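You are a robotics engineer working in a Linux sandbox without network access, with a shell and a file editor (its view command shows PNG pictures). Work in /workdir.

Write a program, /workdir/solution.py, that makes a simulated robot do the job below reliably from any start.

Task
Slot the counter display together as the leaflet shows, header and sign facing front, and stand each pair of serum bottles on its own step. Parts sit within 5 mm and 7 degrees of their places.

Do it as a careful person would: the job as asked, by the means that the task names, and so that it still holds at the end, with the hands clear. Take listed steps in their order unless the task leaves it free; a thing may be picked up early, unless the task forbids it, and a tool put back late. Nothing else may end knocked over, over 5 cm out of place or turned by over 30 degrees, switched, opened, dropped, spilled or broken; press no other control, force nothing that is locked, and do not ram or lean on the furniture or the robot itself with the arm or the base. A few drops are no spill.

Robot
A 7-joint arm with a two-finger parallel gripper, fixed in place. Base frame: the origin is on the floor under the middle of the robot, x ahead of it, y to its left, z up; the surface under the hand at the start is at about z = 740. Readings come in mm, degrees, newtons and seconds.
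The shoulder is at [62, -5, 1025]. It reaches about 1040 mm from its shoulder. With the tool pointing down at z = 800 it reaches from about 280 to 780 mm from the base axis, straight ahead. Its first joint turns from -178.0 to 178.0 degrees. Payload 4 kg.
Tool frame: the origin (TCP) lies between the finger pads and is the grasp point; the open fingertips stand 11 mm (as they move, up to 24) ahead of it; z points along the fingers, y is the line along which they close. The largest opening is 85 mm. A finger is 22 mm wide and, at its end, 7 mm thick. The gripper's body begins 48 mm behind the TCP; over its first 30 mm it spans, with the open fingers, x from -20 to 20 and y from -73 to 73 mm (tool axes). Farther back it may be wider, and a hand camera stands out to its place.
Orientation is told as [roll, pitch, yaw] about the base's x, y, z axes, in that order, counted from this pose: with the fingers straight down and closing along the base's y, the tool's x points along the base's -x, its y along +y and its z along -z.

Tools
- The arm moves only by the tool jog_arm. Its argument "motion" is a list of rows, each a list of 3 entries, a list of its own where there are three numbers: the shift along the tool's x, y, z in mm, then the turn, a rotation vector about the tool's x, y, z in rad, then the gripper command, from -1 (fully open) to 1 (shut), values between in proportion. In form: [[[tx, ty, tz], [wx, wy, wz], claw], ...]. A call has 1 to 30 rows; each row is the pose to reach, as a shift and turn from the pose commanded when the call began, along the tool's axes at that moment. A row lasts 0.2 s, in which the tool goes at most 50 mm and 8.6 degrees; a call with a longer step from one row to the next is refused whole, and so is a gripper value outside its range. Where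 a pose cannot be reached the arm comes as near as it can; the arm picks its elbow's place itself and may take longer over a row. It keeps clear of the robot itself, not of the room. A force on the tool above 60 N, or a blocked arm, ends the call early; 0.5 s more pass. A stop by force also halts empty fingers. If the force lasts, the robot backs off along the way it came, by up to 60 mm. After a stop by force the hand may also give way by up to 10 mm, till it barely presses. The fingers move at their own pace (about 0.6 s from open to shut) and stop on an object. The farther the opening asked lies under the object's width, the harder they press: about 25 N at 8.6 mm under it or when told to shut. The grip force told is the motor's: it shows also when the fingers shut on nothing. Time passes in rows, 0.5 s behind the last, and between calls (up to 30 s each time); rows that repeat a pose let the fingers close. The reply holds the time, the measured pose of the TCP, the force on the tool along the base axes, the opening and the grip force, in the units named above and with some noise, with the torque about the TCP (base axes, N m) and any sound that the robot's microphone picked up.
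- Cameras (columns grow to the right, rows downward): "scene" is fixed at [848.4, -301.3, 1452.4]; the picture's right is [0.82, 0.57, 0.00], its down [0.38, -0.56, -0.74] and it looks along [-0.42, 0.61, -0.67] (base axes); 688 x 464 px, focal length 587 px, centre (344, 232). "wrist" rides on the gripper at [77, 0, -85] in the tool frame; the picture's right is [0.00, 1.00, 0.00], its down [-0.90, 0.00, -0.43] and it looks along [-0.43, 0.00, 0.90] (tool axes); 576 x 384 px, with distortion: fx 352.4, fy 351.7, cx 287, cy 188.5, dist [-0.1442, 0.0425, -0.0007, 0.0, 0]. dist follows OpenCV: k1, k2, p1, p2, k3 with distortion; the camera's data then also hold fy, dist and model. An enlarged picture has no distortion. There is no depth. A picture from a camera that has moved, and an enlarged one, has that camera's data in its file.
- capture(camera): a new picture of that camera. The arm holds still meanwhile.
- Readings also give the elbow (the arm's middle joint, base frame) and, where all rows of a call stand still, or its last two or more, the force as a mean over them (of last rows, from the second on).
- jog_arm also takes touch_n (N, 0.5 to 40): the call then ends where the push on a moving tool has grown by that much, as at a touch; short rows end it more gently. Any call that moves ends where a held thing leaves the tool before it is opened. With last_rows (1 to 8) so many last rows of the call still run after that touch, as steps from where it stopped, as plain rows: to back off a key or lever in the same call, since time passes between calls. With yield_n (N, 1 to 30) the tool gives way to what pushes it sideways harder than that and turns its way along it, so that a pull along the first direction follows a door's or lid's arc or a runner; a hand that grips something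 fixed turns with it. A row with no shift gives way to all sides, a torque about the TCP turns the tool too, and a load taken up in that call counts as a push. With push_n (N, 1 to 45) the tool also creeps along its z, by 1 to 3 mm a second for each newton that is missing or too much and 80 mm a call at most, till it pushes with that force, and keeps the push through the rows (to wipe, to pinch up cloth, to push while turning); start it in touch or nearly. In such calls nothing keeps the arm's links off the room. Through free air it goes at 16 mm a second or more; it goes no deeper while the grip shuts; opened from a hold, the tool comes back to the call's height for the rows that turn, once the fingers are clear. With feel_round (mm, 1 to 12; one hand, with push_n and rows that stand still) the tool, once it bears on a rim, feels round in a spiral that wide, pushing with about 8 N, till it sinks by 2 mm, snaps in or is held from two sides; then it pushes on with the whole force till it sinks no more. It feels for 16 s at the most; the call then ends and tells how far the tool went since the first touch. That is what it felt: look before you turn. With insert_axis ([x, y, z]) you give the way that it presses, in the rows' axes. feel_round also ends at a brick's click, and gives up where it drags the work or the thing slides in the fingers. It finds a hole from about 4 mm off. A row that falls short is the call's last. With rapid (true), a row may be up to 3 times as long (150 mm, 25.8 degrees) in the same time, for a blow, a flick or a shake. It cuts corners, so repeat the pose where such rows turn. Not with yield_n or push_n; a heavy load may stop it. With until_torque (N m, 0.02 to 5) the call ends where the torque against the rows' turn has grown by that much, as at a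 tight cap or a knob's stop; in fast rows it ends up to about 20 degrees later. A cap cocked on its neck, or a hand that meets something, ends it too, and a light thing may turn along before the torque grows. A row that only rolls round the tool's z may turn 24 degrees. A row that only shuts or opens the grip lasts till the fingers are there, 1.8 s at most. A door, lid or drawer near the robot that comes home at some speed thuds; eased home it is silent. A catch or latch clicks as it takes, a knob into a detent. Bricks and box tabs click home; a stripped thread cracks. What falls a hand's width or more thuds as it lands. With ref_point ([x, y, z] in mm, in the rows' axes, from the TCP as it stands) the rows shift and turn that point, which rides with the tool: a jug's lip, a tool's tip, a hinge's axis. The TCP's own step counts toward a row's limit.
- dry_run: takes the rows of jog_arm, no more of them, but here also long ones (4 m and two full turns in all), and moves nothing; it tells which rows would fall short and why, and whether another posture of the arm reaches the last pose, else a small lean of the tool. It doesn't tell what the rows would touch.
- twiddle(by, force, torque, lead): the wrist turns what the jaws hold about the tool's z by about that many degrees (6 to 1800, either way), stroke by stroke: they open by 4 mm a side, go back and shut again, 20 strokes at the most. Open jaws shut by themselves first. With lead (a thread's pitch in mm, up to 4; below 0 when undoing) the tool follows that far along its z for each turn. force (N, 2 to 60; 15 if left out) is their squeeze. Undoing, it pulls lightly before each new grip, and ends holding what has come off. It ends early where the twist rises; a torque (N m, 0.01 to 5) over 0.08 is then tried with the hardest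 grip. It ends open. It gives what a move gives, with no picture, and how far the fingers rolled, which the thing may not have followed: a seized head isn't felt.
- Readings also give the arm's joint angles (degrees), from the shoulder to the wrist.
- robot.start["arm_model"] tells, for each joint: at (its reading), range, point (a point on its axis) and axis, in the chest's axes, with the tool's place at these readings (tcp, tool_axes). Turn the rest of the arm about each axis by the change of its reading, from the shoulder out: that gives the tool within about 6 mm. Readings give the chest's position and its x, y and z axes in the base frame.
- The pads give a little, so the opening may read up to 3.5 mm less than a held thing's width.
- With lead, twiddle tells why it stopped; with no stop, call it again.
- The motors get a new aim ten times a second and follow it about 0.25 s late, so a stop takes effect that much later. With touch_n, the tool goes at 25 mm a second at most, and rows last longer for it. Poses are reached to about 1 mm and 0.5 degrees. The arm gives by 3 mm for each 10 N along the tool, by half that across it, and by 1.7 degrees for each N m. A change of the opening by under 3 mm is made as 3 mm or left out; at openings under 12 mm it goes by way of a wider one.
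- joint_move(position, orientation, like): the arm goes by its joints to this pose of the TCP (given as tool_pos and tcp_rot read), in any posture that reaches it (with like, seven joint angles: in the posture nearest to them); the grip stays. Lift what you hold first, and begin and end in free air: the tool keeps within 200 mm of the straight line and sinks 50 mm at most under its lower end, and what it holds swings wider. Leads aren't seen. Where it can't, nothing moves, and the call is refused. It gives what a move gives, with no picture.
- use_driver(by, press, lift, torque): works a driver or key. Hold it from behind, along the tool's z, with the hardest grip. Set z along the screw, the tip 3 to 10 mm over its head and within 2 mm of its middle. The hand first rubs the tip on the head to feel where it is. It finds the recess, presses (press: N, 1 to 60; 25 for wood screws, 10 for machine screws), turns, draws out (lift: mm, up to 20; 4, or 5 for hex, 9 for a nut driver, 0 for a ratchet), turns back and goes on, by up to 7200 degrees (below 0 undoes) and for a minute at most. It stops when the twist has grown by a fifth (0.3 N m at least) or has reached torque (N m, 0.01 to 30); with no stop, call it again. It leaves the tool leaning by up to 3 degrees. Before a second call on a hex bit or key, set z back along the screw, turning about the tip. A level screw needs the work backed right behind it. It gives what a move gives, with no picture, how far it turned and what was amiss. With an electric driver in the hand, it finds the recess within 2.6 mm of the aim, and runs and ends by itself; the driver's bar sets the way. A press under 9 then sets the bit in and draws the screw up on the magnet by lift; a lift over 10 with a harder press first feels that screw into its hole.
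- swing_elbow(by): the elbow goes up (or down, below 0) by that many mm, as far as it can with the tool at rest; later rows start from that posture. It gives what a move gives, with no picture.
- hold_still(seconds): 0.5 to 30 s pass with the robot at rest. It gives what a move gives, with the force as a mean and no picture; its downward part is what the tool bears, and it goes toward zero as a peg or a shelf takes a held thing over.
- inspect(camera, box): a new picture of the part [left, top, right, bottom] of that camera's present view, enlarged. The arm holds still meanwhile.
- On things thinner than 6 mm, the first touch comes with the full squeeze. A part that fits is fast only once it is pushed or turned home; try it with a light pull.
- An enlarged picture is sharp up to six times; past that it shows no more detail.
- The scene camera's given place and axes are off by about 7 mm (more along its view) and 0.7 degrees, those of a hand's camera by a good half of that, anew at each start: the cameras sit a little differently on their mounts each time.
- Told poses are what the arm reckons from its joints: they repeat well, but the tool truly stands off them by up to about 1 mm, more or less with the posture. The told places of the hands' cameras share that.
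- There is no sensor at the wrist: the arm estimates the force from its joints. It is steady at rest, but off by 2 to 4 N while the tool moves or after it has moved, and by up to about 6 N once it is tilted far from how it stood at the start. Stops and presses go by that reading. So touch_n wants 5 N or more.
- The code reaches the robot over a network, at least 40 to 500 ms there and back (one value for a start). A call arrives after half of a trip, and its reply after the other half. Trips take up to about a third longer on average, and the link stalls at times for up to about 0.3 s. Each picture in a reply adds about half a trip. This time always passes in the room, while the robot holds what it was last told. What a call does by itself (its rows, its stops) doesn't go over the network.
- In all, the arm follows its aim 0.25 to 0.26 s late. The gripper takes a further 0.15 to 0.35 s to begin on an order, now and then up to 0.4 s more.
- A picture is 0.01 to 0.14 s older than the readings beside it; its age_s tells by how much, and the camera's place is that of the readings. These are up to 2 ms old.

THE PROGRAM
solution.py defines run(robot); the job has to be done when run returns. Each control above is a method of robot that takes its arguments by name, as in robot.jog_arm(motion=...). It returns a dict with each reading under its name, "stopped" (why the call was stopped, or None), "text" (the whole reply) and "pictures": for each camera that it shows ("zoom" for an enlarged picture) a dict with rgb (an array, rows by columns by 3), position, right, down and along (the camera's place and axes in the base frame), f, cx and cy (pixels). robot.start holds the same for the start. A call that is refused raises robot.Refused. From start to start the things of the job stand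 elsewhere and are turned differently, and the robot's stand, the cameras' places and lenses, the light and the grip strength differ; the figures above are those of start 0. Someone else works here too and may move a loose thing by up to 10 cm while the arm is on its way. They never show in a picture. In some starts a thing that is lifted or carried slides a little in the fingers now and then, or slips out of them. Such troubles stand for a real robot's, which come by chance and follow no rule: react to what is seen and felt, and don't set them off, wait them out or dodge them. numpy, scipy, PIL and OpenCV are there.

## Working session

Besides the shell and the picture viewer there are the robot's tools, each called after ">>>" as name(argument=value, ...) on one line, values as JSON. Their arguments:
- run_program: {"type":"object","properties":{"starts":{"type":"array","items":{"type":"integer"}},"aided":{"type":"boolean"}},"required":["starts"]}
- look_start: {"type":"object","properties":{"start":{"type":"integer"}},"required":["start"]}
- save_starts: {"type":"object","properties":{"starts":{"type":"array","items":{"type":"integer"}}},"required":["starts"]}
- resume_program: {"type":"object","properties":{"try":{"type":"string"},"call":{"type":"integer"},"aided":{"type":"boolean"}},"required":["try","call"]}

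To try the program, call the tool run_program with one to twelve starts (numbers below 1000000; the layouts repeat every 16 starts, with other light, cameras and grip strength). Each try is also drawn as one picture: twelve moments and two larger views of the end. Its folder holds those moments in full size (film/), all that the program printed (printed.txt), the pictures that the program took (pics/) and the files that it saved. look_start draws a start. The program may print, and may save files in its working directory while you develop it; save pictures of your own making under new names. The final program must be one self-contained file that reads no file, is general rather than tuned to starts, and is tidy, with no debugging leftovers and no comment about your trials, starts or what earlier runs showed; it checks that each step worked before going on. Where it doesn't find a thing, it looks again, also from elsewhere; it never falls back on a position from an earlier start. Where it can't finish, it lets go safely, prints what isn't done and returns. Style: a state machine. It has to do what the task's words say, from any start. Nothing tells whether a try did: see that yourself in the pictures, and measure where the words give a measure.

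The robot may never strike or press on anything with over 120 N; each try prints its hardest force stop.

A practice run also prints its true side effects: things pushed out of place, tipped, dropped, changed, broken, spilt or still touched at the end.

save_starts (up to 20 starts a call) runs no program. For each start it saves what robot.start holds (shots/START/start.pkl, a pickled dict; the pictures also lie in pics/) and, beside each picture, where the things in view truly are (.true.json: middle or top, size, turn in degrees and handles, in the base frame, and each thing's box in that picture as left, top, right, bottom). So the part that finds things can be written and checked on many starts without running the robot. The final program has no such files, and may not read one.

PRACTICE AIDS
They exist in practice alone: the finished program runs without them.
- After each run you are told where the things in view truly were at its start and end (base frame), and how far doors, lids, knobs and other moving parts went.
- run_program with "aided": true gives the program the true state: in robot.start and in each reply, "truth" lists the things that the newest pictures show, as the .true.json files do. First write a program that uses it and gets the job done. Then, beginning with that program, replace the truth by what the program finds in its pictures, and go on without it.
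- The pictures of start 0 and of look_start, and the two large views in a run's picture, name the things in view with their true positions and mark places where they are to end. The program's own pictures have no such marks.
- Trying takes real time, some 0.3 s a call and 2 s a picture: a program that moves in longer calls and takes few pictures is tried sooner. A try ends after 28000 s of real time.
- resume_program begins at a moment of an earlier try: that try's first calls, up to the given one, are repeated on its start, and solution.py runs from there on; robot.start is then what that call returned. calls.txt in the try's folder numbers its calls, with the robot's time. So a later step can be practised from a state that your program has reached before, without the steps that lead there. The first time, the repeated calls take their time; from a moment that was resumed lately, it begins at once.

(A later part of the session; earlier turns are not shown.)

```bash
cd /workdir && sed -n 861,1300p solution.py
```

```text
    @property
    def width(self):
        return float(self.reading["width"])

    @property
    def solids(self):
        """The hand, the forearm and the upper arm as they stand."""
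        elbow = np.array(self.reading["elbow"], float)
        links = [hand_solids(self.width).at(self.pose)]
        for end in (self.shoulder, self.wrist(self.pose)):
            axis = np.cross(Z, end - elbow)
            link = shift((elbow + end) / 2) @ turn(unit(axis), angle(Z, end - elbow))
            links.append(Solids(link, (55, 55, norm(end - elbow) / 2 + 40), 55))
        return Solids.join(links)

    @property
    def joints(self):
        return np.array(self.reading["joint angles"], float)

    @property
    def strained(self):
        """Whether a joint stands at an end of its range."""
        return np.abs(self.ranges.T - self.joints).min() < 3

    @property
    def flipped(self):
        """Whether the wrist is bent the other way than the plans count on."""
        return self.joints[5] < 0 or abs(self.joints[4]) > 125

    def pose_at(self, joints):
        """The tool's pose at these joint angles."""
        T = shift(self.model["tcp"])
        T[:3, :3] = np.transpose(self.model["tool_axes"])
        for k in reversed(range(len(joints))):
            T = turned_about(self.model["point"][k], self.model["axis"][k], joints[k] - self.model["at"][k]) @ T
        return self.chest @ T

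    def wrist(self, T):
        return place(T) - T[:3, 2] * self.hand_length

    def stretch(self, T):
        return norm(self.wrist(T) - self.shoulder)

    def outward(self, point):
        return unit((point - self.shoulder) * [1, 1, 0])

    def forearm(self, wrist):
        """The way from the elbow to the wrist, with the elbow up."""
        distance = np.clip(norm(wrist - self.shoulder), 0.3 * self.span, self.span)
        cosine = (distance ** 2 + self.fore ** 2 - self.upper ** 2) / (2 * distance * self.fore)
        ray = unit(wrist - self.shoulder)
        return ray * cosine + unit(ray * ray[2] - Z) * np.sqrt(1 - cosine ** 2)

    def forearm_axes(self, wrist):
        """The forearm's way, and the ways across it to its right and to its upper side."""
        forearm, right = self.forearm(wrist), np.cross(self.outward(wrist), Z)
        return forearm, right, np.cross(right, forearm)

    def unrolled(self, point, fingers):
        """The tool's pose at a point with its fingers along a way, when the wrist is bent but not wound."""
        forearm, _, over = self.forearm_axes(point - fingers * self.hand_length)
        x = over - (forearm + fingers) * (fingers @ over) / (1 + forearm @ fingers)
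        T = shift(point)
        T[:3, :3] = np.array([x, np.cross(fingers, x), fingers]).T
        return T

    def roll(self, T):
        """How far the hand is wound, from -180 to 180; it can't pass from one end to the other."""
        return heading(T[:3, 0] @ self.unrolled(place(T), T[:3, 2])[:3, :3])

    def at_ease(self, T):
        """Whether the elbow and the wrist keep well within their ranges at a pose."""
        forearm, right, over = self.forearm_axes(self.wrist(T))
        fingers, roll = T[:3, 2], self.roll(T)
        bend, sideways = angle(forearm, fingers), heading([-fingers @ over, -fingers @ right])
        if bend > 20 and abs(sideways) < 100:
            free = bend < 113 and abs(roll) < 170 and abs(roll - sideways) < 158
        else:
            free = bend < 45 and abs(roll) < 100
        return free and 0.38 * self.span < self.stretch(T) <= self.span + 1

    def lean(self, T, pivot=None, axis=None, slack=0.0):
        """Leans a pose about an axis till it is within reach; returns it and the angle."""
        if self.stretch(T) <= self.span - slack:
            return T, 0.0
        pivot = place(T) if pivot is None else pivot
        toward = np.cross(self.outward(place(T)), Z)
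        axis = toward if axis is None else axis * (1 if axis @ toward > 0 else -1)
        angles = np.arange(0, 70, 0.25)
        turns = Rotation.from_rotvec(angles[:, None] * axis, degrees=True)
        within = norm(turns.apply(self.wrist(T) - pivot) + pivot - self.shoulder, axis=1) <= self.span - slack
        if not within.any():
            return T, np.inf
        return turned_about(pivot, axis, angles[within.argmax()]) @ T, angles[within.argmax()]

    def eased(self, point, fingers):
        """The fingers' way at a point, turned toward the forearm where the wrist can't bend that far."""
        for _ in range(4):
            forearm = self.forearm(point - fingers * self.hand_length)
            excess = angle(forearm, fingers) - 112
            if excess <= 0:
                break
            fingers = apply(turn(unit(np.cross(fingers, forearm)), excess), fingers)
        return fingers

    def sweep(self, start, end, corners, midway):
        """Poses by way of three corners that turn from start to end without winding the wrist up.

        midway is the share of the turn that is done at the middle corner.
        """
        knots = np.array([place(start), *corners, place(end)])
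        shares = np.array([0, 0, midway, 1, 1])
        rolls = self.roll(start), self.roll(end)
        turning = max(abs(rolls[1] - rolls[0]) / 7, angle(start[:3, 2], end[:3, 2]) / 5)
        counts = np.maximum(norm(np.diff(knots, axis=0), axis=1) / 15, np.diff(shares) * turning)
        marks = np.r_[0, np.cumsum(counts + 1e-6)]
        poses = []
        for mark in np.linspace(0, marks[-1], int(marks[-1]) + 2)[1:-1]:
            share = np.interp(mark, marks, shares)
            point = np.array([np.interp(mark, marks, knot) for knot in knots.T])
            fingers = self.eased(point, unit(start[:3, 2] * (1 - share) + end[:3, 2] * share - Z * 1e-3))
            T = self.unrolled(point, fingers) @ turn(Z, np.interp(share, (0, 1), rolls))
            poses.append(self.lean(T, slack=min(mark, marks[-1] - mark, 6))[0])
        return poses + [end]

    def follow(self, poses, speed=1.0, rest=0, **options):
        """Moves through the poses, each at a share of the full speed; False if the arm was stopped."""
        poses = [self.pose, *poses]
        changes = np.array([offset(a, b) for a, b in zip(poses, poses[1:])])
        spans = np.maximum(norm(changes[:, :3], axis=1) / ROW_SHIFT, norm(changes[:, 3:], axis=1) / ROW_TURN)
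        clock = np.r_[0, np.cumsum(spans / speed + 1e-6)]
        rows = []
        for moment in np.linspace(0, clock[-1], int(clock[-1]) + 2)[1:]:
            k = min(np.searchsorted(clock, moment), len(changes)) - 1
            rows.append(poses[k] @ twist(changes[k] * (moment - clock[k]) / (clock[k + 1] - clock[k])))
        rows += rows[-1:] * rest
        for first in range(0, len(rows), 30):
            steps = [offset(self.pose, T) for T in rows[first:first + 30]]
            motion = [[s[:3].tolist(), np.radians(s[3:]).tolist(), self.claw] for s in steps]
            self.reading = self.robot.jog_arm(motion=motion, **options)
            miss = offset(self.pose, rows[first:first + 30][-1])
            if self.reading["stopped"] or norm(miss[:3]) > 9 or norm(miss[3:]) > 4:
                return False
        return True

    def go_by_joints(self, T, **options):
        angles = Rotation.from_matrix((T @ DOWN)[:3, :3]).as_euler("xyz", degrees=True)
        self.reading = self.robot.joint_move(position=place(T).tolist(), orientation=angles.tolist(), **options)

    def unwind(self, T):
        """Goes through free air to a pose, in the elbow-up posture that the plans count on.

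        If there is no direct way, the wrist is turned over high up, with the hand in line with the forearm.
        """
        usual = np.array([heading(self.outward(self.wrist(T))), 20, 0, 85, 0, 75, -self.roll(T)])
        try:
            self.go_by_joints(T, like=usual.tolist())
        except self.robot.Refused:
            self.go_by_joints(T)
            now = self.joints
            straight = np.array([usual[0], 0, 0, 75, now[4], np.copysign(15, now[5]), now[6]])
            turned = np.r_[straight[:4], 0, straight[5], usual[6]]
            for start, end in ((now, straight), (straight, turned), (turned, usual)):
                for joints in np.linspace(start, end, 4)[1:]:
                    self.go_by_joints(self.pose_at(joints), like=joints.tolist())
            self.go_by_joints(T, like=usual.tolist())

    def raise_elbow(self):
        wrist = self.wrist(self.pose)
        if self.reading["elbow"][2] < (wrist - self.forearm(wrist) * self.fore)[2] - 30:
            self.reading = self.robot.swing_elbow(by=200)

    def settle(self, T):
        """Takes up what a move fell short of its end."""
        for _ in range(3):
            miss = offset(self.pose, T)
            if norm(miss[:3]) < 0.25 and norm(miss[3:]) < 0.15 or not self.follow([T], 0.3):
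                break

    def grip(self, opening):
        self.claw = float(np.clip(1 - opening / 42.5, -1, 1))
        self.follow([self.pose], rest=3)


class Eyes:
    """Takes pictures with both cameras."""

    def __init__(self, arm):
        self.arm = arm
        self.cameras = {"scene": Camera(), "wrist": Camera(on_hand=True)}
        self.first = {name: self.view(arm.reading["pictures"][name], name) for name in self.cameras}
        for view in self.first.values():
            view.camera.balance(view.brightest(), BRIGHTEST_RGB)
        self.mount = inv(arm.pose) @ self.first["wrist"].told

    def view(self, picture, camera):
        return View(picture, self.cameras[camera], self.arm.solids)

    def look(self, camera):
        return self.view(self.arm.robot.capture(camera=camera)["pictures"][camera], camera)

    def zoom(self, points):
        """An enlarged picture from the scene camera round these points."""
        whole = self.first["scene"]
        size = np.array([whole.width, whole.height])
        at = whole.project(points)
        half = size / 2 * np.clip(((np.ptp(at, axis=0) + 16) / size).max(), 1 / 6, 0.9)
        middle = np.clip((at.min(0) + at.max(0)) / 2, half, size - half)
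        box = [int(round(edge)) for edge in (*(middle - half), *(middle + half))]
        return self.view(self.arm.robot.inspect(camera="scene", box=box)["pictures"]["zoom"], "scene")

    def facing(self, point, attitude, distance):
        """The tool's pose, turned like attitude, from which its camera looks at a point."""
        T = attitude.copy()
        sight = (T @ self.mount @ turn(X, 8))[:3, 2]
        T[:3, 3] = point - sight * distance - T[:3, :3] @ place(self.mount)
        return T


# ------------------------------------------------------------------ where things are

BOARD_LEVEL = 748.0
BOARD = (-380, 380), (-200, 120)        # round the plinth's middle
GROUND = Solids.join([Solids.box(*BOARD, (-8, 0)), Solids.box((-900, 900), (-260, 900), (-200, -8))])
# The room that is left to the leaflet and to what may stand on the table to both sides.
SURROUNDINGS = Solids.join([Solids.box((-360, 380), (0, 200), (0, 320)).at(shift(0, 135, 0) @ turn(X, -30)),
                            Solids.box((-900, -560), (-240, 900), (-8, 130)),
                            Solids.box((560, 900), (-240, 900), (-8, 130))])
LOOSELY = 12, 10                        # how far off a part may be that is still in its seat
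ON_BOARD = (4, 4, 0, 0, 0, 1)           # how far a rack may be off
STOCK = {STEP: 3, SIDE: 2, HEADER: 1, SIGN: 1, **{bottle: 2 for bottle in BOTTLES}}


@dataclass(eq=False)
class Spot:
    """A pose in which a part can rest, and how it goes in or comes out there."""
    shape: Shape
    pose: np.ndarray
    depth: float        # the lift that frees the part
    mouth: float        # the height over the part's middle about which it may lean
    lean: float         # the most that it may lean meanwhile
    name: str = ""      # of a seat in the display
    on: tuple = ()      # the seats of the parts that carry it
    base: Body = None   # the rack or plinth in whose slot it lies

    @property
    def risk(self):
        """The cost of setting a part down here: a plate that stands free may topple."""
        return 2.0 if self.shape in RACKS and self.base is None else 0.0

    def leeway(self, lean):
        """How far over this spot a part may come to a stop and be let go; a leaning header binds in its forks."""
        if not self.name:
            return 6.0 if self.base else 8.0
        binds = FORK_TOP - FORK_FLOOR - 4 - 2 / np.tan(np.radians(lean + 0.1))
        return 2.4 + 1.2 * max(binds, 0) * (self.shape is HEADER)


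def make_seats():
    """The parts' places in the plinth's frame, in the leaflet's order."""
    side_z = SIDE_SLOT_FLOOR + 76
    sides = tuple(Spot(SIDE, shift(x, SIDE_Y, side_z), 20, -58, 2, name + " side")
                  for x, name in ((SIDE_X, "right"), (-SIDE_X, "left")))
    steps = [Spot(STEP, shift(0, SIDE_Y + y, side_z + z - 3), 52, 3, 12.5, name + " step", sides)
             for (y, z), name in zip(TREADS, ("front", "middle", "top"))]
    header = Spot(HEADER, shift(0, SIDE_Y + FORK_Y, side_z + FORK_FLOOR + 32.5), 47, -9, 21, "header", sides)
    bottles = [Spot(bottle, step.pose @ shift(x, 0, RECESS_FLOOR + 34), 6, -31, 2, f"{name} {bottle.name}", (step,))
               for step, bottle in zip(steps[::-1], BOTTLES[::-1])
               for x, name in ((-RECESS_X, "left"), (RECESS_X, "right"))]
    sign = Spot(SIGN, shift(0, SIGN_Y, SIGN_SLOT_FLOOR + 21), 14, -9, 2, "sign")
    return [*sides, *steps, header, *bottles, sign]


SEATS = make_seats()
# The turns in which a plate can stand in a slot that runs along x.
STANDS = {SIDE: [turn(Z, 90), turn(Z, 90) @ turn(X, -90)],
          HEADER: [turn(Y, spin) for spin in (0, 90, -90)],
          SIGN: [turn(Y, spin) for spin in (0, 90, -90, 180)]}
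PLINTH_SLOTS = {SIDE: [shift(x, SIDE_Y, SIDE_SLOT_FLOOR) @ turn(Z, 90) for x in (-SIDE_X, SIDE_X)],
                SIGN: [shift(0, SIGN_Y, SIGN_SLOT_FLOOR)]}


def standing(shape, foot, attitude):
    """The pose in which a part, turned to an attitude, has its lowest edge or face at a foot."""
    points = apply(attitude, shape.points)
    lowest = points[points[:, 2] < points[:, 2].min() + 0.5]
    middle = (lowest.min(0) + lowest.max(0)) / 2
    return foot @ shift(-middle[0], -middle[1], -points[:, 2].min()) @ attitude


def nearest_twin(shape, pose, like):
    return max((pose @ twin for twin in shape.twins), key=lambda T: (T[:3, :3] * like[:3, :3]).sum())


def misfit(shape, pose, wanted):
    """The shift (along wanted's axes) and the angle between two poses of a part."""
    turned = norm(offset(wanted, nearest_twin(shape, pose, wanted))[3:])
    return offset(wanted, pose)[:3], angle(pose[:3, 2], wanted[:3, 2]) if shape.round else turned


def convincing(shape, fit, plainly=0.0):
    """Whether the pictures show the part where the fit has it."""
    return fit.seen > (25 if shape.round else 50) and fit.support > shape.proof + plainly * (1 - shape.proof)


def together(fits):
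    seen = sum(fit.seen for fit in fits)
    return Fit(fits[0].pose, seen, sum(fit.seen * fit.support for fit in fits) / max(seen, 1))


def grid(frame, xs, ys, spacing):
    return apply(frame, np.mgrid[xs[0]:xs[1]:spacing, ys[0]:ys[1]:spacing, 0:1].reshape(3, -1).T)


def upside_down(sign, views, others):
    """Whether the plainest picture shows the lettering in the half of the sign that was taken for the lower."""
    halves = [grid(sign.pose @ shift(0, -2, 0) @ turn(X, 90), (-20, 21), zs, 1.5) for zs in ((4, 13), (-13, -4))]

    def redness(view, points):
        at = view.project(points)
        return tint(view.rgb(at))[0][view.holds(at, 2) & ~Solids.join([view.hand, others]).hide(view.eye, points, 0.5)]

    pairs = [[redness(view, points) for points in halves] for view in views
             if angle(view.eye - place(sign.pose), -sign.pose[:3, 1]) < 85]
    contrasts = [upper.mean() - lower.mean() for upper, lower in pairs if min(len(upper), len(lower)) > 20]
    return max(contrasts, key=abs, default=0) > 0.12


class Bench:
    """The plinth, the parts that have been found and the things that they stand on."""

    def __init__(self, plinth_pose):
        self.plinth = Body(PLINTH, plinth_pose)
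        self.frame = plinth_pose @ shift(0, 0, -13)     # on the board, where the plinth first stood
        self.surroundings = SURROUNDINGS.at(self.frame)
        self.parts = []
        self.homes = []                                 # where parts stood at first
        self.racks = []
        self.traces = {}                                # for each shape, the poses near which a part was lost
        self.refusals = set()                           # slots' bases and the shapes that didn't go in there

    @property
    def level(self):
        return place(self.frame)[2]

    @property
    def bodies(self):
        return [self.plinth, *self.parts]

    def solids(self, but=()):
        return Solids.join(body.solids for body in self.bodies + self.racks if body not in but)

    def supports(self, but=()):
        """All that a part may rest on."""
        return Solids.join([self.solids(but), GROUND.at(self.frame)])

    def obstacles(self, but=()):
        return Solids.join([self.supports(but), self.surroundings])

    def note_homes(self):
        """Keeps the parts' first places as spots to set them down at, and the racks there."""
        self.homes = [Body(part.shape, part.pose) for part in self.parts]
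        for part in self.parts:
            if part.shape in RACKS:
                along = np.cross(part.pose[:3, :3] @ part.shape.normal, Z)
                pose = shift(*place(part.pose)[:2], self.level + 6) @ turn(Z, heading(along))
                self.racks.append(Body(RACKS[part.shape], pose))

    def at_home(self, part):
        return any(norm(place(part.pose) - place(home.pose)) < 6 for home in self.homes)

    def lose(self, part):
        """Forgets where a part is, but not where it was."""
        self.parts.remove(part)
        self.traces[part.shape] = [part.pose]

    def missing(self):
        return [shape for shape, count in STOCK.items()
                for _ in range(count - sum(part.shape is shape for part in self.parts))]

    # -------------------------------------------------------------- seats and other spots

    def seat_pose(self, seat):
        return self.plinth.pose @ seat.pose

    def occupant(self, seat, shifted, turned):
        """The part that sits in a seat, off by less than a shift and a turn, if any."""
        for part in self.parts:
            if part.shape is seat.shape:
                by, degrees = misfit(part.shape, part.pose, self.seat_pose(seat))
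                if norm(by) < shifted and degrees < turned:
                    return part
        return None

    def goal(self, seat):
        """A seat as a spot on the bench, following the parts that carry it."""
        pose = self.seat_pose(seat)
        mouth = apply(pose, Z * seat.mouth)
        drift = np.zeros(3)
        for below in seat.on:
            part, nominal = self.occupant(below, *LOOSELY), self.seat_pose(below)
            if part:
                drift += apply(nearest_twin(part.shape, part.pose, nominal) @ inv(nominal), mouth) - mouth
        return replace(seat, pose=shift(drift / max(len(seat.on), 1)) @ pose, base=self.plinth)

    def over_plinth(self, body):
        return (np.abs(apply(inv(self.plinth.pose), place(body.pose))[:2]) < (100, 111)).all()

    def mounted(self):
        """The plinth and the parts that stand on it."""
        return [body for body in self.bodies if self.over_plinth(body)]

    def spot_of(self, body):
        """How a part comes out of where it rests."""
        shape, pose = body.shape, body.pose
        bottom = body.points[:, 2].min() - place(pose)[2]
        for seat in SEATS:
            by, degrees = misfit(shape, pose, self.seat_pose(seat))
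            if seat.shape is shape and norm(by) < 25 and degrees < 25:
                return Spot(shape, pose, seat.depth, seat.mouth, seat.lean + 2)
        if shape in RACKS and abs(pose[2, :3] @ shape.normal) < 0.3:
            return Spot(shape, pose, 20 if self.over_plinth(body) else 13, bottom + 8, 9)
        return Spot(shape, pose, 3, bottom, 22 if shape is STEP and pose[2, 2] > 0.97 else 3)

    def unhooking(self, part):
        """The turns that bring a step level when it hangs aslant on another part by its upper notch."""
        tilt = angle(part.pose[:3, 2], Z)
        if part.shape is not STEP or not 7 < tilt < 70:
            return []
        notch = apply(part.pose, (SIDE_X * np.sign(part.pose[2, 0]), 0, -6))
        if self.solids([part]).clearance(notch[None]) > 3:
            return []
        axis = unit(np.cross(part.pose[:3, 2], Z))
        return [turned_about(notch, axis, degrees) for degrees in np.linspace(0, tilt, 8)[1:]]

    def slots(self, shape):
        """The slots that take a plate: each as its base and a frame on its floor."""
        slots = [(rack, rack.pose @ shift(0, 0, -6)) for rack in self.racks
                 if rack.shape is not RACKS[SIGN] or shape is SIGN]
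        slots += [(self.plinth, self.plinth.pose @ floor) for floor in PLINTH_SLOTS.get(shape, ())]
```

```bash
cd /workdir && sed -n 1301,1740p solution.py
```

```text
        return [(base, floor) for base, floor in slots if (base, shape) not in self.refusals]

    def clearings(self, part, attitude, near):
        """Up to two poses of a part, turned to an attitude, where the board has room for it."""
        taken = np.concatenate([body.points for body in self.bodies + self.racks if body is not part])
        pose = standing(part.shape, UPRIGHT, attitude)
        spots = grid(UPRIGHT, *BOARD, 15)
        prints = (spots[:, None] + apply(pose, part.shape.points[::len(part.shape.points) // 50]))[..., :2]
        room = KDTree(apply(inv(self.frame), taken)[:, :2]).query(prints, distance_upper_bound=60)[0].min(1)
        within = (np.abs(prints - np.mean(BOARD, 1)) < np.ptp(BOARD, axis=1) / 2).all((1, 2))
        inland = prints[..., 1].min(1) - BOARD[1][0] + 10
        worth = np.minimum(room, inland).clip(None, 60) - 0.08 * norm(apply(self.frame, spots) - near, axis=1)
        poses, free = [], within & (room > 12)
        while free.any() and len(poses) < 2:
            best = spots[free][worth[free].argmax()]
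            free &= norm(spots - best, axis=1) > 200
            poses.append(self.frame @ shift(best) @ pose)
        return poses

    def stages(self, part, near, anyhow):
        """Free spots to set a part down at; anyhow includes those in other attitudes."""
        shape = part.shape
        if shape in RACKS:
            places = [(base, standing(shape, floor @ flip, stand)) for base, floor in self.slots(shape)
                      for flip in (UPRIGHT, HALF_TURN) for stand in STANDS[shape][:None if anyhow else 1]]
        else:
            places = [(None, home.pose) for home in self.homes if home.shape is shape]
        if anyhow and shape is not SIGN:
            places += [(None, pose) for rest in STANDS.get(shape, [UPRIGHT]) + shape.rests[1:]
                       for yaw in range(0, shape.headings(rest), 45)
                       for pose in self.clearings(part, turn(Z, yaw) @ rest, near)]
        bodies = [(base, Body(shape, pose)) for base, pose in places]
        return [replace(self.spot_of(body), lean=2, base=base) for base, body in bodies
                if self.solids([part, base]).clearance(body.points) > 5]

    # -------------------------------------------------------------- keeping track

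    def follow_up(self, views, extra=(), reaches=(7, 4, *NEAR)):
        """Fits all that is known to new pictures and takes over what they bear out.

        extra holds the Plays of bodies that may have moved farther than the rest.
        Returns each body's Fit.
        """
        special = [play.bodies[0] for play in extra]
        mounted = self.mounted()
        bodies = self.bodies + [body for body in special if body not in self.bodies]
        plays = [Play(mounted, (6, 6, 1, 0.05, 0.05, 2)), *extra]
        for part in self.parts:
            if part not in special:
                give, tilt = 0.6 if part in mounted else 2.5, 0.8 if part.shape in RACKS else 0.2
                plays.append(Play([part], (give, give, 0.4, tilt, tilt, give / 2)))
        fixed = {view.camera: (1, 1, 1, 0.08, 0.08, 0.08) for view in views if not view.camera.on_hand}
        mounts = {camera: camera.correction for camera in fixed}
        fits = dict(zip(bodies, refine(bodies, views, plays, reaches, self.solids(bodies), fixed)))
        for camera, mount in mounts.items():
            camera.correction = mount
        display = together([fits[body] for body in mounted])
        for body, fit in fits.items():
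            riding = body in mounted and body not in special
            if convincing(PLINTH, display) if riding else convincing(body.shape, fit):
                body.pose = fit.pose
        return {**fits, self.plinth: display}

    def relocate(self, views):
        """Looks for the plinth round where it was and moves what stands on it along; True if found."""
        mounted, best = self.mounted(), None
        spots = grid(self.plinth.pose @ shift(0, 0, -13), (-130, 130), (-130, 130), 8)
        for seed in search(PLINTH, views, resting_poses(PLINTH, views, spots)):
            for facing in (UPRIGHT, HALF_TURN):
                move = seed.pose @ facing @ inv(self.plinth.pose)
                moved = [Body(body.shape, move @ body.pose) for body in mounted]
                fits = refine(moved, views, [Play(moved, RESTING)], FAR)
                if best is None or together(fits).merit > together(best).merit:
                    best = fits
        found = best is not None and convincing(PLINTH, together(best))
        if found:
            self.follow_board(levelled(best[0].pose, 0) @ inv(levelled(self.plinth.pose, 0)), views)
            adopt(mounted, best)
        return found

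    def follow_board(self, move, views):
        """Moves the board and all that is on it as the plinth has moved, if the racks show that it went along."""
        merits = []
        for T in (np.eye(4), move):
            racks = [Body(rack.shape, T @ rack.pose) for rack in self.racks]
            merits.append(together(refine(racks, views, [Play(racks, ON_BOARD)], FAR[2:])).merit if racks else 0)
        if merits[1] > merits[0]:
            self.frame = move @ self.frame
            for body in self.bodies + self.racks + self.homes:
                body.pose = move @ body.pose

    def find_rack(self, rack, views, held):
        """Looks for a rack round where it was, since the board may have been pushed along."""
        others = Solids.join([self.solids([rack]), held.solids])
        fits = [fit_one(rack.shape, rack.pose @ shift(x, y, 0), views, ON_BOARD, others, FAR[2:])
                for x, y in product((-8, 0, 8), repeat=2)]
        best = max(fits, key=lambda fit: fit.merit)
        if convincing(rack.shape, best):
            rack.pose = best.pose

    def recount(self, views, plainly=0.0):
        """Checks every part against the pictures and looks for the missing; True if all are found.

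        A missing part has to show by so much more plainly than one that is where it was.
        """
        if not convincing(PLINTH, self.follow_up(views)[self.plinth]):
            self.relocate(views)
        for shape in dict.fromkeys(self.missing()):
            self.find(shape, views, plainly)
        fits = self.follow_up(views, reaches=NEAR)
        gone = [part for part in self.parts if fits[part].seen > 150 and not convincing(part.shape, fits[part])]
        for part in gone:
            self.lose(part)
        for shape in dict.fromkeys(self.missing() if gone else ()):
            self.find(shape, views, plainly)
        for part in self.parts:
            self.read(part, views)
        return not self.missing()

    def read(self, part, views):
        """Tells the sign's top from its bottom, which its outline leaves open."""
        if part.shape is SIGN and upside_down(part, views, self.solids([part])):
            part.pose = part.pose @ turn(Y, 180)

    def floor(self, shape, back):
        """Places on and beside the board, up to so far back, where a part may rest."""
        small = shape.round or shape is SIGN
        return grid(self.frame, (-520, 520), (-260 if small else -205, back), 5 if small else 7)

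    def find_upright(self, shape, views):
        """Looks for the parts of a shape that stand on the board."""
        poses = resting_poses(shape, views, self.floor(shape, 150))
        self.admit(shape, search(shape, views, poses, self.solids(), False, 14, STOCK[shape]), views, RESTING)

    def find(self, shape, views, plainly):
        """Looks for the missing parts of a shape, however they stand, lie or lean."""
        masked = [view.without(self.bodies + self.racks) for view in views]
        traces = self.traces.get(shape, [])
        spots = np.r_[self.floor(shape, 220), grid(self.plinth.pose @ shift(0, 0, 13), (-100, 100), (-111, 111), 6)]
        spaces = [(self.frame, np.mgrid[-520:520:8, -260:260:8, 0:230:8])]
        spaces += [(levelled(pose, self.level), np.mgrid[-80:81:8, -80:81:8, 0:81:8]) for pose in traces[:1]]
        guesses = [resting_poses(shape, masked, spots, rest) for rest in shape.rests]
        guesses += [resting_poses(shape, masked, spots[norm((spots - place(pose))[:, :2], axis=1) < 130])
                    for pose in traces[:1]]
        guesses += [loose_poses(shape, masked, apply(frame, np.moveaxis(space, 0, -1)), 8, colour)
                    for frame, space in spaces for colour in {shape.colour, shape.back}]
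        likely = [self.seat_pose(seat) for seat in SEATS if seat.shape is shape] + traces
        fits = [fit_one(shape, pose, views, (5,) * 6, self.solids(), FAR[1:]) for pose in likely]
        for poses in guesses:
            fits += search(shape, masked, poses, self.solids(), True, 5, self.missing().count(shape))
        if shape is SIGN and traces:    # till its lettering shows, it is taken to have turned as little as it can
            fits = [fit if fit.pose[:3, 0] @ traces[0][:3, 0] > 0 else replace(fit, pose=fit.pose @ turn(Y, 180))
                    for fit in fits]
        self.admit(shape, fits, views, (2,) * 6, plainly)

    def admit(self, shape, fits, views, freedom, plainly=0.0):
        """Takes up the best of these fits that show plainly and rest on something without cutting into it."""
        for fit in sorted(fits, key=lambda fit: -fit.merit):
            if shape in self.missing():
                fit = fit_one(shape, fit.pose, views, freedom, self.solids(), NEAR[1:])
                part = Body(shape, fit.pose)
                if (convincing(shape, fit, plainly) and fit.least > shape.proof / 2
                        and self.obstacles().clearance(part.points) < 6
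                        and self.surroundings.distances(part.points).min(0).max() > 0
                        and self.supports([self.plinth]).clearance(part.points) > (-9.5 if shape.round else -3.5)
                        and self.solids().clearance(part.solids.poses[:, :3, 3]) > 0):
                    self.parts.append(part)


def adopt(bodies, fits):
    for body, fit in zip(bodies, fits):
        body.pose = fit.pose


def balance_on_plinth(views, plinth_pose):
    """Takes a camera's colour cast from the plinth's bare top."""
    patch = grid(plinth_pose @ shift(0, 0, 13), (-55, 56), (-80, 100), 10)
    pixels = []
    for view in views:
        at = view.project(patch)
        pixels.append(view.rgb(at)[view.holds(at, 2) & ~view.hand.hide(view.eye, patch, 5)] / view.camera.gains)
    if sum(map(len, pixels)) > 30:
        views[0].camera.balance(np.concatenate(pixels), PLINTH_RGB)


def find_plinth(view):
    """The plinth's rough pose from one picture, or None."""
    spots = grid(shift(0, 0, BOARD_LEVEL), (-400, 1000), (-1000, 1000), 10)
    fits = search(PLINTH, [view], resting_poses(PLINTH, [view], spots))
    fits = [fit_one(PLINTH, fit.pose, [view], (20, 20, 10, 1, 1, 20), reaches=FAR) for fit in fits]
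    best = max(fits, key=lambda fit: fit.merit, default=None)
    return best.pose if best and best.seen > 450 and best.support > 0.5 else None


def take_stock(views, rough):
    """Corrects the wrist camera on the plinth and finds the parts; None if it isn't the plinth."""
    camera, mount = views[0].camera, (4, 4, 6, 0.5, 0.5, 0.5)
    camera.correction = np.eye(4)
    spots = grid(shift(*place(rough)[:2], BOARD_LEVEL), (-120, 120), (-120, 120), 8)
    seeds = [(fit, np.eye(4)) for fit in search(PLINTH, views, resting_poses(PLINTH, views, spots))]
    for _ in range(3):
        trials = []
        for (seed, camera.correction), facing in product(seeds, (UPRIGHT, HALF_TURN)):
            body = Body(PLINTH, levelled(seed.pose, BOARD_LEVEL + 13) @ facing)
            plays = [Play([body], (20, 20, 3, 0, 0, 20))]
            trials.append((refine([body], views, plays, (14, *FAR), cameras={camera: mount})[0], camera.correction))
        seeds = sorted(trials, key=lambda trial: -trial[0].merit)[:1]
    if not seeds or seeds[0][0].support < 0.55:
        return None
    fit, camera.correction = seeds[0]
    balance_on_plinth(views, fit.pose)
    bench = Bench(fit.pose)
    for shape in STOCK:
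        bench.find_upright(shape, views)
    bodies = bench.bodies
    plays = [Play([body], (5, 5, 0.2, 0, 0, 5)) for body in bodies] + [Play(bodies, (0, 0, 3, 0, 0, 0))]
    adopt(bodies, refine(bodies, views, plays, NEAR, cameras={camera: mount}))
    bench.frame = bench.plinth.pose @ shift(0, 0, -13)
    bench.note_homes()
    return bench


def correct_scene_camera(bench, views):
    """Lines the scene camera up with the things whose poses the wrist camera has measured."""
    camera, racks = views[0].camera, bench.solids(bench.bodies)
    trials = []
    for tilt in [(0, 0), (0.7, 0.7), (0.7, -0.7), (-0.7, 0.7), (-0.7, -0.7)]:
        camera.correction = turn([*tilt, 0])
        fits = refine(bench.bodies, views, [], (20, 14, *FAR), racks, {camera: (7, 7, 10, 0.8, 0.8, 0.8)})
        trials.append((sum(fit.merit for fit in fits), camera.correction))
    camera.correction = max(trials, key=lambda trial: trial[0])[1]
    balance_on_plinth(views, bench.plinth.pose)


# ------------------------------------------------------------------ grasps and routes

MARGIN = 25.0       # the room that the hand and its load keep on their way
STAND_OFF = 50.0    # how far back the hand stops to look before it grasps
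HOVER = 22.0        # how far over its place a part is held for the last look
SKIM = 5.0          # from how high the fingertips feel their way down beside a flat part
RIM = 6.0           # how far the fingers reach over the edge of a plate that they scoop up
STAGING = 2.0       # the cost of setting a part down and taking it anew


@dataclass(eq=False)
class Grasp:
    pose: np.ndarray        # the tool in the part's frame
    width: float            # what it holds
    opening: float          # how wide the fingers come in
    release: float          # how wide they let go
    cost: float
    skims: bool = False     # whether the fingertips have to reach down to what the part lies on
    scoop: float = 0.0      # the fingers' slant, if it takes a lying plate by an edge with a gap under it
    sure: bool = True       # whether the part can be measured well enough in it to be seated


@lru_cache(maxsize=None)
def hand_points(opening):
    return hand_solids(opening).surface(9)


def pinches(point, closing, way, tilts, openings, cost=0.0, beyond=0.0, skims=False):
    """Grasps whose pads end at or beyond a point, tilted about the line along which they close."""
    attitude = np.eye(4)
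    attitude[:3, :3] = np.array([np.cross(closing, way), closing, way]).T
    back = shift(0, 0, beyond - tip_reach(openings[0]))
    return [Grasp(shift(point) @ attitude @ turn(Y, tilt) @ flip @ back, *openings, cost, skims)
            for tilt in tilts for flip in (UPRIGHT, HALF_TURN)]


def edge_pinches(shape, point, closing, openings, cost):
    """Grasps across the edges of a plate, from either face and at any slant."""
    grasps = []
    for way in (shape.normal, -shape.normal):
        for tilt in range(-60, 61, 15):
            corner = 11 * abs(np.sin(np.radians(tilt)))
            for past, skims in ((-1.0, True), (5.0, False)):
                tips = point + way * (shape.thickness / 2 + past - corner)
                grasps += pinches(tips, closing, way, [tilt], openings, cost + skims, skims=skims)
    return grasps


@lru_cache(maxsize=None)
def usual_grasps(shape):
    """Grasps from above for a part that stands upright."""
    tilts = range(-45, 46, 5)
    if shape is SIDE:
        return pinches((0, 36, 4), X, -Z, range(-20, 21, 4), (6, 30, 17))
    if shape is STEP:
        return [grasp for x in (0, 25, 50) for grasp in
                pinches((x, 0, -6.5), Y, -Z, tilts[1::2], (44, 62, 55), 0.02 * x)]
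    if shape is HEADER:
        return [grasp for x in range(-60, 61, 15) for grasp in
                pinches((x, 0, header_top(x) - 50), Y, -Z, tilts, (6, 34, 44), 0.01 * abs(x))]
    if shape is SIGN:
        return [grasp for z in (7, 11) for grasp in
                pinches((0, 0, z), Y, -Z, range(-20, 21, 10), (4, 16, 15), 0.3 * (z - 4))]
    return pinches((0, 0, 3), Y, -Z, (0, 5, 10, 20), (26, 44, 37))


@lru_cache(maxsize=None)
def all_grasps(shape):
    """The usual grasps, and those for a part that has fallen."""
    all_round, grasps = range(0, 360, 15), []
    if shape is SIDE:
        for y, z in ((30, 0), (70, 20), (65, -50), (0, -50), (-65, -50)):
            grasps += pinches((0, y, z), X, -Z, all_round, (6, 24, 17), 1.5, 8)
        grasps += edge_pinches(SIDE, np.array([0, 79.5, 56]), Y, (25, 39, 37), 2)
        grasps += edge_pinches(SIDE, np.array([0, 53, 25]), Y, (78, 85, 85), 3)
        grasps += edge_pinches(SIDE, np.array([0, -62, -48.5]), Z, (55, 69, 67), 3)
    elif shape is STEP:
        for x in (0, 45, 78):
            grasps += pinches((x, 0, 0), Y, -Z, all_round, (44, 60, 55), 1 + 0.01 * x, 5)
        for x, y in product((0, 45), (-19, 19)):
            grasps += pinches((x, y, 0), Z, -Y, all_round, (30, 46, 42), 2, 14)
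    elif shape is HEADER:
        for x, z in product((-75, 0, 75), (-25, 15)):
            grasps += pinches((x, 0, z), Y, -Z, all_round, (6, 24, 20), 1.5, 8)
        rim = [((x, 0, header_top(x)), -unit(np.array([x / 98 ** 2, 0, (header_top(x) - 23.5) / 29 ** 2])))
               for x in 98 * np.cos(np.radians(range(10, 171, 5)))]
        rim += [((x, 0, -52.5), Z) for x in (-86, *range(-56, 57, 8), 86)]
        rim += [((x, 0, z), -X * np.sign(x)) for x, z in product((-98, 98), range(-42, 20, 8))]
        for (point, way), (slant, opening, cost) in product(rim, ((40, 22, 3), (50, 27, 5))):
            grasps += [replace(grasp, scoop=slant, sure=False)
                       for grasp in pinches(point, Y, way, [0], (6, opening, 20), cost, RIM)]
    elif shape is SIGN:
        for x, z in product((-22, 0, 22), (-7, 7)):
            grasps += pinches((x, 0, z), Y, -Z, all_round, (4, 16, 15), 2, 4)
        for z in (-9, 9):
            grasps += edge_pinches(SIGN, Z * z, X, (80, 85, 85), 3)
        for x in (-22, 22):
            grasps += edge_pinches(SIGN, X * x, Z, (42, 56, 54), 2)
    else:
        for z, tilt in product((0, -10), range(35, 136, 10)):
            cos, sin = np.cos(np.radians(tilt)), np.sin(np.radians(tilt))
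            across = pinches((0, 0, z - 10 * cos), Y, -Z, [tilt], (26, 42, 37), 1, (7.5 - 11 * abs(cos)) / sin)
            grasps += [replace(grasp, sure=False) for grasp in across]
    hands = {grasp.opening: hand_solids(grasp.opening) for grasp in grasps}
    return usual_grasps(shape) + [grasp for grasp in grasps
                                  if hands[grasp.opening].at(grasp.pose).clearance(shape.points) > 1.5]


def scooping(part, grasp):
    """The tool's poses before the edge of a lying plate, with a fingertip under it, and on the way up."""
    flat = part.pose @ grasp.pose
    fingers, under = flat[:3, 2], -np.sign(flat[2, 1])
    hinge, inward = part.points[(part.points @ fingers).argmax()], unit(fingers * [1, 1, 0])
    angles = np.linspace(0, grasp.scoop + 90 - angle(fingers, Z), 6)
    turns = [turned_about(hinge, np.cross(Z, inward), degrees) for degrees in angles]
    T = turns[-1] @ flat
    edge = apply(flat, (0, under * grasp.width / 2, tip_reach(grasp.width) - RIM))
    pad = apply(T, (0, under * grasp.opening / 2, tip_reach(grasp.opening) - RIM))
    arc = [shift(apply(raised, edge) - pad + 2 * inward) @ T for raised in turns]
    return [shift(-9 * inward) @ arc[0], *arc]


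# The planner's rounds: the grasps, how often the part may be taken anew, and the cost that ends the search.
SEARCH_ORDER = [(usual_grasps, 0, 9), (usual_grasps, 1, 14), (all_grasps, 0, 10), (all_grasps, 1, 19),
                (all_grasps, 4, np.inf)]


@dataclass
class Plan:
    part: Body
    grasp: Grasp
    source: Spot        # where the part rests, as the twin pose that the grasp refers to
    target: Spot        # where it is to go, likewise
    cost: float


class Planner:
    """Chooses grasps and collision-free ways within the arm's reach."""

    def __init__(self, arm):
        self.arm = arm
        self.mishaps = []       # poses that the tool failed to reach or to grasp at

    def held_over(self, spot, grasp, height):
        """The tool's pose with the part lifted out of a spot, leaning as the reach demands; and the lean."""
        T = shift(Z * height) @ spot.pose @ grasp.pose
        across = unit(T[:3, 1] * [1, 1, 0])
        facing = across @ self.arm.outward(place(T))
        pivot = place(spot.pose) + Z * spot.mouth - across * np.sign(facing) * (grasp.width / 2 - 3)
        return self.arm.lean(T, pivot, np.cross(Z, across) if abs(facing) > 0.6 else None)

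    def before(self, T):
        """The pose from which the hand goes straight in to T."""
        return self.arm.lean(T @ shift(0, 0, -STAND_OFF), apply(T, (0, 0, 10)))[0]

    def room(self, T, grasp, opening, obstacles):
        """The room round the hand and the wrist at a grasp and on the way to it."""
        points, wrist = hand_points(opening), self.arm.wrist(T)
        room = obstacles.clearance(apply(T, points))
        if grasp.skims and room > -1:
            room = obstacles.clearance(apply(shift(Z * SKIM) @ T, points))
        if room > 0:
            forearm = wrist - self.arm.forearm(wrist) * np.array([[0], [90], [180]])
            room = min(room, obstacles.clearance(apply(self.before(T), points)),
                       obstacles.distances(forearm).min() - 75)
        return room

    def failures(self, T):
        return sum(norm(place(T) - place(pose)) < 80 and norm(offset(T, pose)[3:]) < 18 for pose in self.mishaps)

    def access(self, spot, grasp, opening, obstacles):
        """The cheapest way to hold a part in a spot with this grasp: (cost, twin spot)."""
        options = []
        for twin in spot.shape.twins:
            T = spot.pose @ twin @ grasp.pose
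            if T[2, 2] < 0.1 and (abs(T[2, 1]) < 0.3 or not spot.shape.round):
                way, tilt = replace(spot, pose=spot.pose @ twin), angle(T[:3, 2], -Z)
                top, lean = self.held_over(way, grasp, spot.depth)
                cramped = norm((self.arm.wrist(top) - self.arm.shoulder)[:2]) < 0.39 * self.arm.span
                if lean <= spot.lean and self.arm.at_ease(top) and not cramped:
                    options.append((4 * lean / spot.lean + 0.1 * lean + 0.015 * tilt + 0.0005 * tilt ** 2
                                    + abs(self.arm.roll(T)) / 100 + 1.5 * self.failures(T) ** 2, way))
        best = np.inf, None
        for cost, way in sorted(options, key=lambda option: option[0]):
            if cost < best[0]:
                room = self.room(self.held_over(way, grasp, 0)[0], grasp, opening, obstacles)
                cost += 0.1 * max(9 - room, 0) ** 2
                if room > 0.5 and cost < best[0]:
                    best = cost, way
        return best

    def scoop_access(self, part, grasp, obstacles):
        """What it costs to scoop a plate up, and the spot that it is raised to."""
        if abs((part.pose @ grasp.pose)[2, 1]) > 0.8:
            way = scooping(part, grasp)
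            room = min(self.room(T, grasp, grasp.opening, obstacles) for T in way[:2])
            if room > 0 and self.arm.at_ease(way[0]) and self.arm.at_ease(way[1]):
                raised = Spot(part.shape, way[-1] @ inv(grasp.pose), 10, 0, 2)
                cost, spot = self.access(raised, grasp, grasp.opening, obstacles)
                return cost + 0.5 * max(5 - room, 0), spot
        return np.inf, None

    def plan(self, bench, part, seat, held=None, direct=True):
        """The next move of a part toward a seat, if need be to a spot where it can be taken anew.

        With direct off, the part is only to be set down out of the way. Returns None if that can't be done.
```

```bash
cd /workdir && sed -n 1741,2040p solution.py
```

```text
        """
        obstacles, goal = bench.obstacles([part]), bench.goal(seat)
        source = None if held else bench.spot_of(part)

        @lru_cache(maxsize=None)
        def access(spot, grasp):
            if spot is goal and not grasp.sure:
                return np.inf, None
            return self.access(spot, grasp, grasp.release if spot is goal else grasp.opening, obstacles)

        @lru_cache(maxsize=None)
        def pick_up(grasp):
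            return self.scoop_access(part, grasp, obstacles) if grasp.scoop else access(source, grasp)

        @lru_cache(maxsize=None)
        def stages_for(family):
            return [stage for stage in bench.stages(part, self.arm.shoulder, family is all_grasps)
                    if direct or held or norm(place(stage.pose) - place(part.pose)) > 100]

        def onward_costs(stages, grasps, regrasps):
            """What it costs to bring the part to the seat by way of each stage; legs to stages count half."""
            grasps = [grasp for grasp in grasps if not grasp.scoop and (regrasps > 1 or access(goal, grasp)[1])]
            holds = np.array([[access(stage, grasp)[0] + grasp.cost / 2 for grasp in grasps] for stage in stages])
            seating = np.array([access(goal, grasp)[0] + grasp.cost / 2 for grasp in grasps])
            stops = STAGING + np.array([stage.risk for stage in stages])
            costs = stops + (holds + seating).min(1, initial=np.inf)
            for _ in range(regrasps - 1):
                holding = (holds / 2 + costs[:, None]).min(0)
                costs = np.minimum(costs, stops + (holds / 2 + holding).min(1))
            return costs if direct else np.minimum(costs, 60 + stops)

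        best = Plan(part, held, source, goal, np.inf)
        for family, regrasps, enough in SEARCH_ORDER:
            grasps = family(part.shape)
            picks = {held: (0, None)} if held else {grasp: pick_up(grasp) for grasp in grasps}
            picks = {grasp: pick for grasp, pick in picks.items() if pick[0] < np.inf}
            stages = stages_for(family) if picks and regrasps else []
            targets = [(goal, 1, 0)] if direct else []
            if stages:
                targets += zip(stages, [0.5] * len(stages), onward_costs(stages, grasps, regrasps))
            targets.sort(key=lambda target: target[2])
            for (target, share, onward), (grasp, (pick, start)) in product(targets, picks.items()):
                if (grasp.cost + pick) * share + onward < best.cost:
                    put, end = access(target, grasp)
                    cost = (grasp.cost + pick + put) * share + onward
                    if cost < best.cost:
                        best = Plan(part, grasp, start, end, cost)
            if best.cost < enough:
                return best
        return None

    def route(self, goal, points, obstacles):
        """Poses to a goal that keep the points (in the tool frame) clear, and the room at each."""
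        start = self.arm.pose
        ends = [obstacles.clearance(apply(T, points)) for T in (start, goal)]
        extremes = points[::len(points) // 60]
        high = max(place(start)[2], place(goal)[2])
        best = np.inf, None, None
        for midway, rise, inward in product((0.5, 0, 1), (0, 20, 40, 65, 90, 120, 160, 200, 260), (0, 70, 140)):
            cost = rise + inward + 100 * (midway != 0.5)
            if cost < best[0]:
                corners = [np.r_[place(T)[:2], high + rise] for T in (start, goal)]
                middle = np.mean(corners, 0)
                corners.insert(1, middle - self.arm.outward(middle) * inward)
                poses = self.arm.sweep(start, goal, corners, midway)
                rooms = np.array([obstacles.clearance(apply(T, points)) for T in poses])
                swung = np.array([[norm((apply(T, extremes) - apply(end, extremes))[:, :2], axis=1).min()
                                   for T in poses] for end in (start, goal)])
                wanted = np.minimum(MARGIN, (np.array(ends)[:, None] - 1 + 0.4 * swung).min(0))
                cost += 25 * max((wanted - rooms).max(), 0) + 250 * any(not self.arm.at_ease(T) for T in poses[2:])
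                if cost < best[0]:
                    best = cost, poses, rooms
        return best[1:]


# ------------------------------------------------------------------ the job

BY_FACES = (3, 0.8, 8, 0.5, 8, 0.5)     # how a part may sit off in the fingers, along the tool's axes
BY_EDGES = (4, 1.2, 4, 3, 8, 3)
COCKED = (6, 3, 8, 6, 8, 6)
TOUCH = 9.0                             # N
SQUEEZE = 16.0                          # how far under a part's width the fingers are told to close
SIGHT = 420.0                           # from how far the hand's camera looks the board over
# Where the camera looks (in the plinth's frame) and how the hand is turned: yaw, lean, side tilt.
LOOKOUTS = [((-20, -40), 0, 15, 5), ((-250, -30), 0, 25, 10), ((-190, -20), -90, 35, 0),
            ((0, -40), -90, 10, 0), ((180, -40), -90, 25, 0), ((200, -40), -180, 15, -10),
            ((-40, -40), -180, 20, 0)]
BEFORE_SIGN = ((0, SIGN_Y - 70), 0, 0, 0)
# Where to try a part, round the measured place, when it doesn't go in.
PROBES = [(0, 0), (0, 0), (1.2, 1.2), (-1.2, -1.2), (1.2, -1.2), (-1.2, 1.2), (2.4, 2.4), (-2.4, -2.4)]
MOST_PICKS, MOST_SEARCHES = 16, 24


class State(Enum):
    SURVEY = auto()     # find the plinth and every part
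    CHOOSE = auto()     # take the next empty seat, and a part and a grasp for it
    APPROACH = auto()   # go to the part and look whether it is still there
    GRASP = auto()
    LIFT = auto()
    CARRY = auto()
    AIM = auto()        # measure the part in the hand and its place
    INSERT = auto()
    RELEASE = auto()
    VERIFY = auto()
    PUT_BACK = auto()   # the part in the hand can't go anywhere else as it is held
    RECOVER = auto()    # a move was stopped
    SEARCH = auto()     # something isn't where it was thought to be
    REVIEW = auto()     # look the finished display over
    STOP = auto()


class Interrupted(Exception):
    """A move was stopped before its end."""


class Stuck(Exception):
    """The job can't go on."""


class Job:
    def __init__(self, robot):
        self.robot = robot
        self.arm = Arm(robot)
        self.eyes = Eyes(self.arm)
        self.planner = Planner(self.arm)
        self.bench = self.seat = self.plan = None
        self.held = None            # the Grasp of the part in the hand, as last measured
        self.origin = None          # the Spot that it was taken from
        self.done = {}              # the part in each filled seat
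        self.probes = []
        self.clues = []             # the pictures that showed a part not to be at its place
        self.in_doubt = False       # whether the display may not be as it is thought to be
        self.counts = Counter()
        self.state = State.SURVEY

    def run(self):
        try:
            while self.state is not State.STOP:
                try:
                    self.state = getattr(self, self.state.name.lower())()
                except (Interrupted, self.robot.Refused):
                    self.count("stopped moves", 20)
                    self.state = State.RECOVER
        except Stuck as reason:
            print("Stopped:", reason)
        self.finish()

    def count(self, what, most):
        self.counts[what] += 1
        if self.counts[what] > most:
            raise Stuck("too many " + what)

    # -------------------------------------------------------------- moving and looking

    def move(self, poses, speed=1.0, **options):
        if not self.arm.follow(poses, speed, **options):
            miss = offset(self.arm.pose, poses[-1])
            if self.held and not self.holding():
                raise Interrupted
            if norm(miss[:3]) > 4 or norm(miss[3:]) > 2:
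                self.planner.mishaps.append(poses[-1])
                raise Interrupted

    def holding(self):
        return abs(self.arm.width - self.held.width) < max(2.5, 0.15 * self.held.width)

    def let_go(self):
        held, self.held = self.held, None
        self.arm.grip(held.release)
        self.move([self.planner.before(self.arm.pose)], 0.4, rest=6)

    def travel(self, goal):
        points = hand_points(round(self.arm.width))
        if self.held:
            points = np.r_[points, apply(inv(self.held.pose), self.plan.part.shape.points)]
        if self.bench:
            obstacles = self.bench.obstacles()
        else:
            obstacles = Solids.box((-1500, 1500), (-1500, 1500), (0, BOARD_LEVEL + 170))
        poses, rooms = self.planner.route(goal, points, obstacles)
        self.move(poses, np.clip(rooms / 35, 0.3, 0.8 if self.held else 1))

    def unwind(self):
        """Takes the arm up and back into its usual posture."""
        arm, aloft = self.arm, self.viewpoint(self.bench.frame, LOOKOUTS[3], 500)
        arm.follow([arm.lean(shift(Z * (place(aloft) - place(arm.pose))) @ arm.pose)[0]], 0.5)
        arm.unwind(aloft)

    def viewpoint(self, frame, lookout, distance=SIGHT):
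        (x, y), yaw, lean, tilt = lookout
        attitude = frame @ turn(X, lean) @ turn(Y, tilt) @ turn(Z, yaw) @ DOWN
        return self.arm.lean(self.eyes.facing(apply(frame, (x, y, 20)), attitude, distance), slack=10)[0]

    def look_from(self, frame, lookout, distance=SIGHT):
        self.travel(self.viewpoint(frame, lookout, distance))
        return self.eyes.look("wrist")

    def facing_robot(self, point):
        """A frame on the board at this point whose y leads away from the robot."""
        return shift(*point[:2], BOARD_LEVEL) @ turn(Z, heading(self.arm.outward(point)) - 90)

    def board_zooms(self):
        return [self.eyes.zoom(apply(self.bench.frame, Solids.box(xs, (-200, 120), (0, 100)).surface(400)))
                for xs in ((-400, 60), (-110, 400))]

    def close_views(self, part):
        """A picture from the wrist, and an enlarged one of the part and what it stands on."""
        points = part.points
        if self.bench.solids([part]).clearance(points) < 50 and part.shape is not STEP:
            points = np.r_[points, place(part.pose) + np.eye(3) * 70, place(part.pose) - np.eye(3) * 70]
        return [self.eyes.look("wrist"), self.eyes.zoom(points)]

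    def confirm(self, part, freedom):
        """Measures a resting part from close by; forgets its place if it isn't there."""
        views = self.close_views(part)
        starts = [(part.pose, FAR[1:])]
        if part.shape in RACKS:
            foot, along = part.points[part.points[:, 2].argmin()], np.cross(part.pose[:3, :3] @ part.shape.normal, Z)
            starts += [(turned_about(foot, along, lean) @ part.pose, NEAR) for lean in (-3, 0, 3)]
        others = self.bench.solids([part])
        fits = [fit_one(part.shape, pose, views, freedom, others, reaches) for pose, reaches in starts]
        part.pose = max(fits, key=lambda fit: fit.merit).pose
        if convincing(part.shape, self.bench.follow_up(views, [Play([part], freedom, reach=2)])[part]):
            self.bench.read(part, views)
            return True
        self.bench.lose(part)
        self.clues = views
        return False

    def find_in_hand(self, part, views, freedom):
        """The pose of the held part, which may have slid or swung between the fingers."""
        tool, others = self.arm.pose, self.bench.solids()
        pads = Z * (tip_reach(self.held.width) - 12)

        def slipped(across, slides, swings, tilts=(0,)):
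            return np.array([tool @ shift(x, 0, z) @ turned_about(pads, (tilt, swing, 0)) @ inv(self.held.pose)
                             for x, z, swing, tilt in product(across, slides, swings, tilts)])

        def fitted(poses):
            return [fit_one(part.shape, pose, views, freedom, others, FAR[2:], tool) for pose in poses]

        def likelihood(fit):
            slip = offset(part.pose, fit.pose)
            return fit.merit - 0.003 * fit.seen * min(norm(slip[:3]) + norm(slip[3:]), 20)

        if freedom is COCKED:
            fits = fitted(slipped([0], (0, 6), range(-16, 17, 4), range(-10, 11, 5)))
        else:
            fits = fitted(slipped([0], (0, 6, 12), (0, 6, -6, 13, -13)))
        if max(fits, key=likelihood).support < part.shape.proof + 0.1:
            poses = slipped(range(-70, 71, 5), range(-30, 61, 5), range(-90, 91, 6))
            poses = poses[part.shape.solids.distances(inv(poses)[:, :3] @ tool @ np.r_[pads, 1]).min(0) < 12]
            fits += fitted(poses[np.argsort(-colour_scores(part.shape, poses, views, 3))[:100:5]])
        return max(fits, key=likelihood).pose

    # -------------------------------------------------------------- the states

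    def survey(self):
        self.arm.grip(85)
        scene = self.eyes.first["scene"].pose
        middle = place(scene) + scene[:3, 2] * (BOARD_LEVEL - place(scene)[2]) / scene[2, 2]
        for swing in (0, 25, -25, 50, -50):
            frame = self.facing_robot(apply(turned_about(self.arm.shoulder, Z, swing), middle))
            overhead = self.viewpoint(frame, ((0, 0), -45, 20, 0), 480)
            rise = np.clip(place(overhead)[2] - place(self.arm.pose)[2], 0, 150)
            self.arm.follow([self.arm.lean(shift(Z * rise) @ self.arm.pose)[0]])
            self.arm.unwind(overhead)
            first = self.eyes.look("wrist")
            first.camera.balance(first.brightest(), BRIGHTEST_RGB)
            rough = find_plinth(first)
            if rough is None:
                rough = find_plinth(self.eyes.look("scene"))
            if rough is None:
                continue
            frame = levelled(rough, BOARD_LEVEL)
            if frame[:3, 1] @ self.arm.outward(place(frame)) < 0:
                frame = frame @ HALF_TURN
            self.bench = take_stock([first] + [self.look_from(frame, lookout) for lookout in LOOKOUTS], rough)
            if self.bench:
                correct_scene_camera(self.bench, self.board_zooms())
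                return State.CHOOSE
        raise Stuck("the plinth wasn't found")

    def tick_off(self):
        """Notes which seats are filled.

        A side has to stand straight before it takes the steps. A part that has passed before,
        or has been put in anew, gets the benefit of the cameras' error.
        """
        for seat in reversed(SEATS):
            benefit = min(self.counts[seat], 3) / 2 + (self.done.pop(seat, None) is not None)
            if any(seat in other.on for other in self.done):
                limits = LOOSELY
            else:
                limits = 4 + benefit, (2.5 if seat.shape is SIDE else 5) + benefit
            if self.bench.occupant(seat, *limits):
                self.done[seat] = self.bench.occupant(seat, *limits)

    def choose(self):
        bench = self.bench
```

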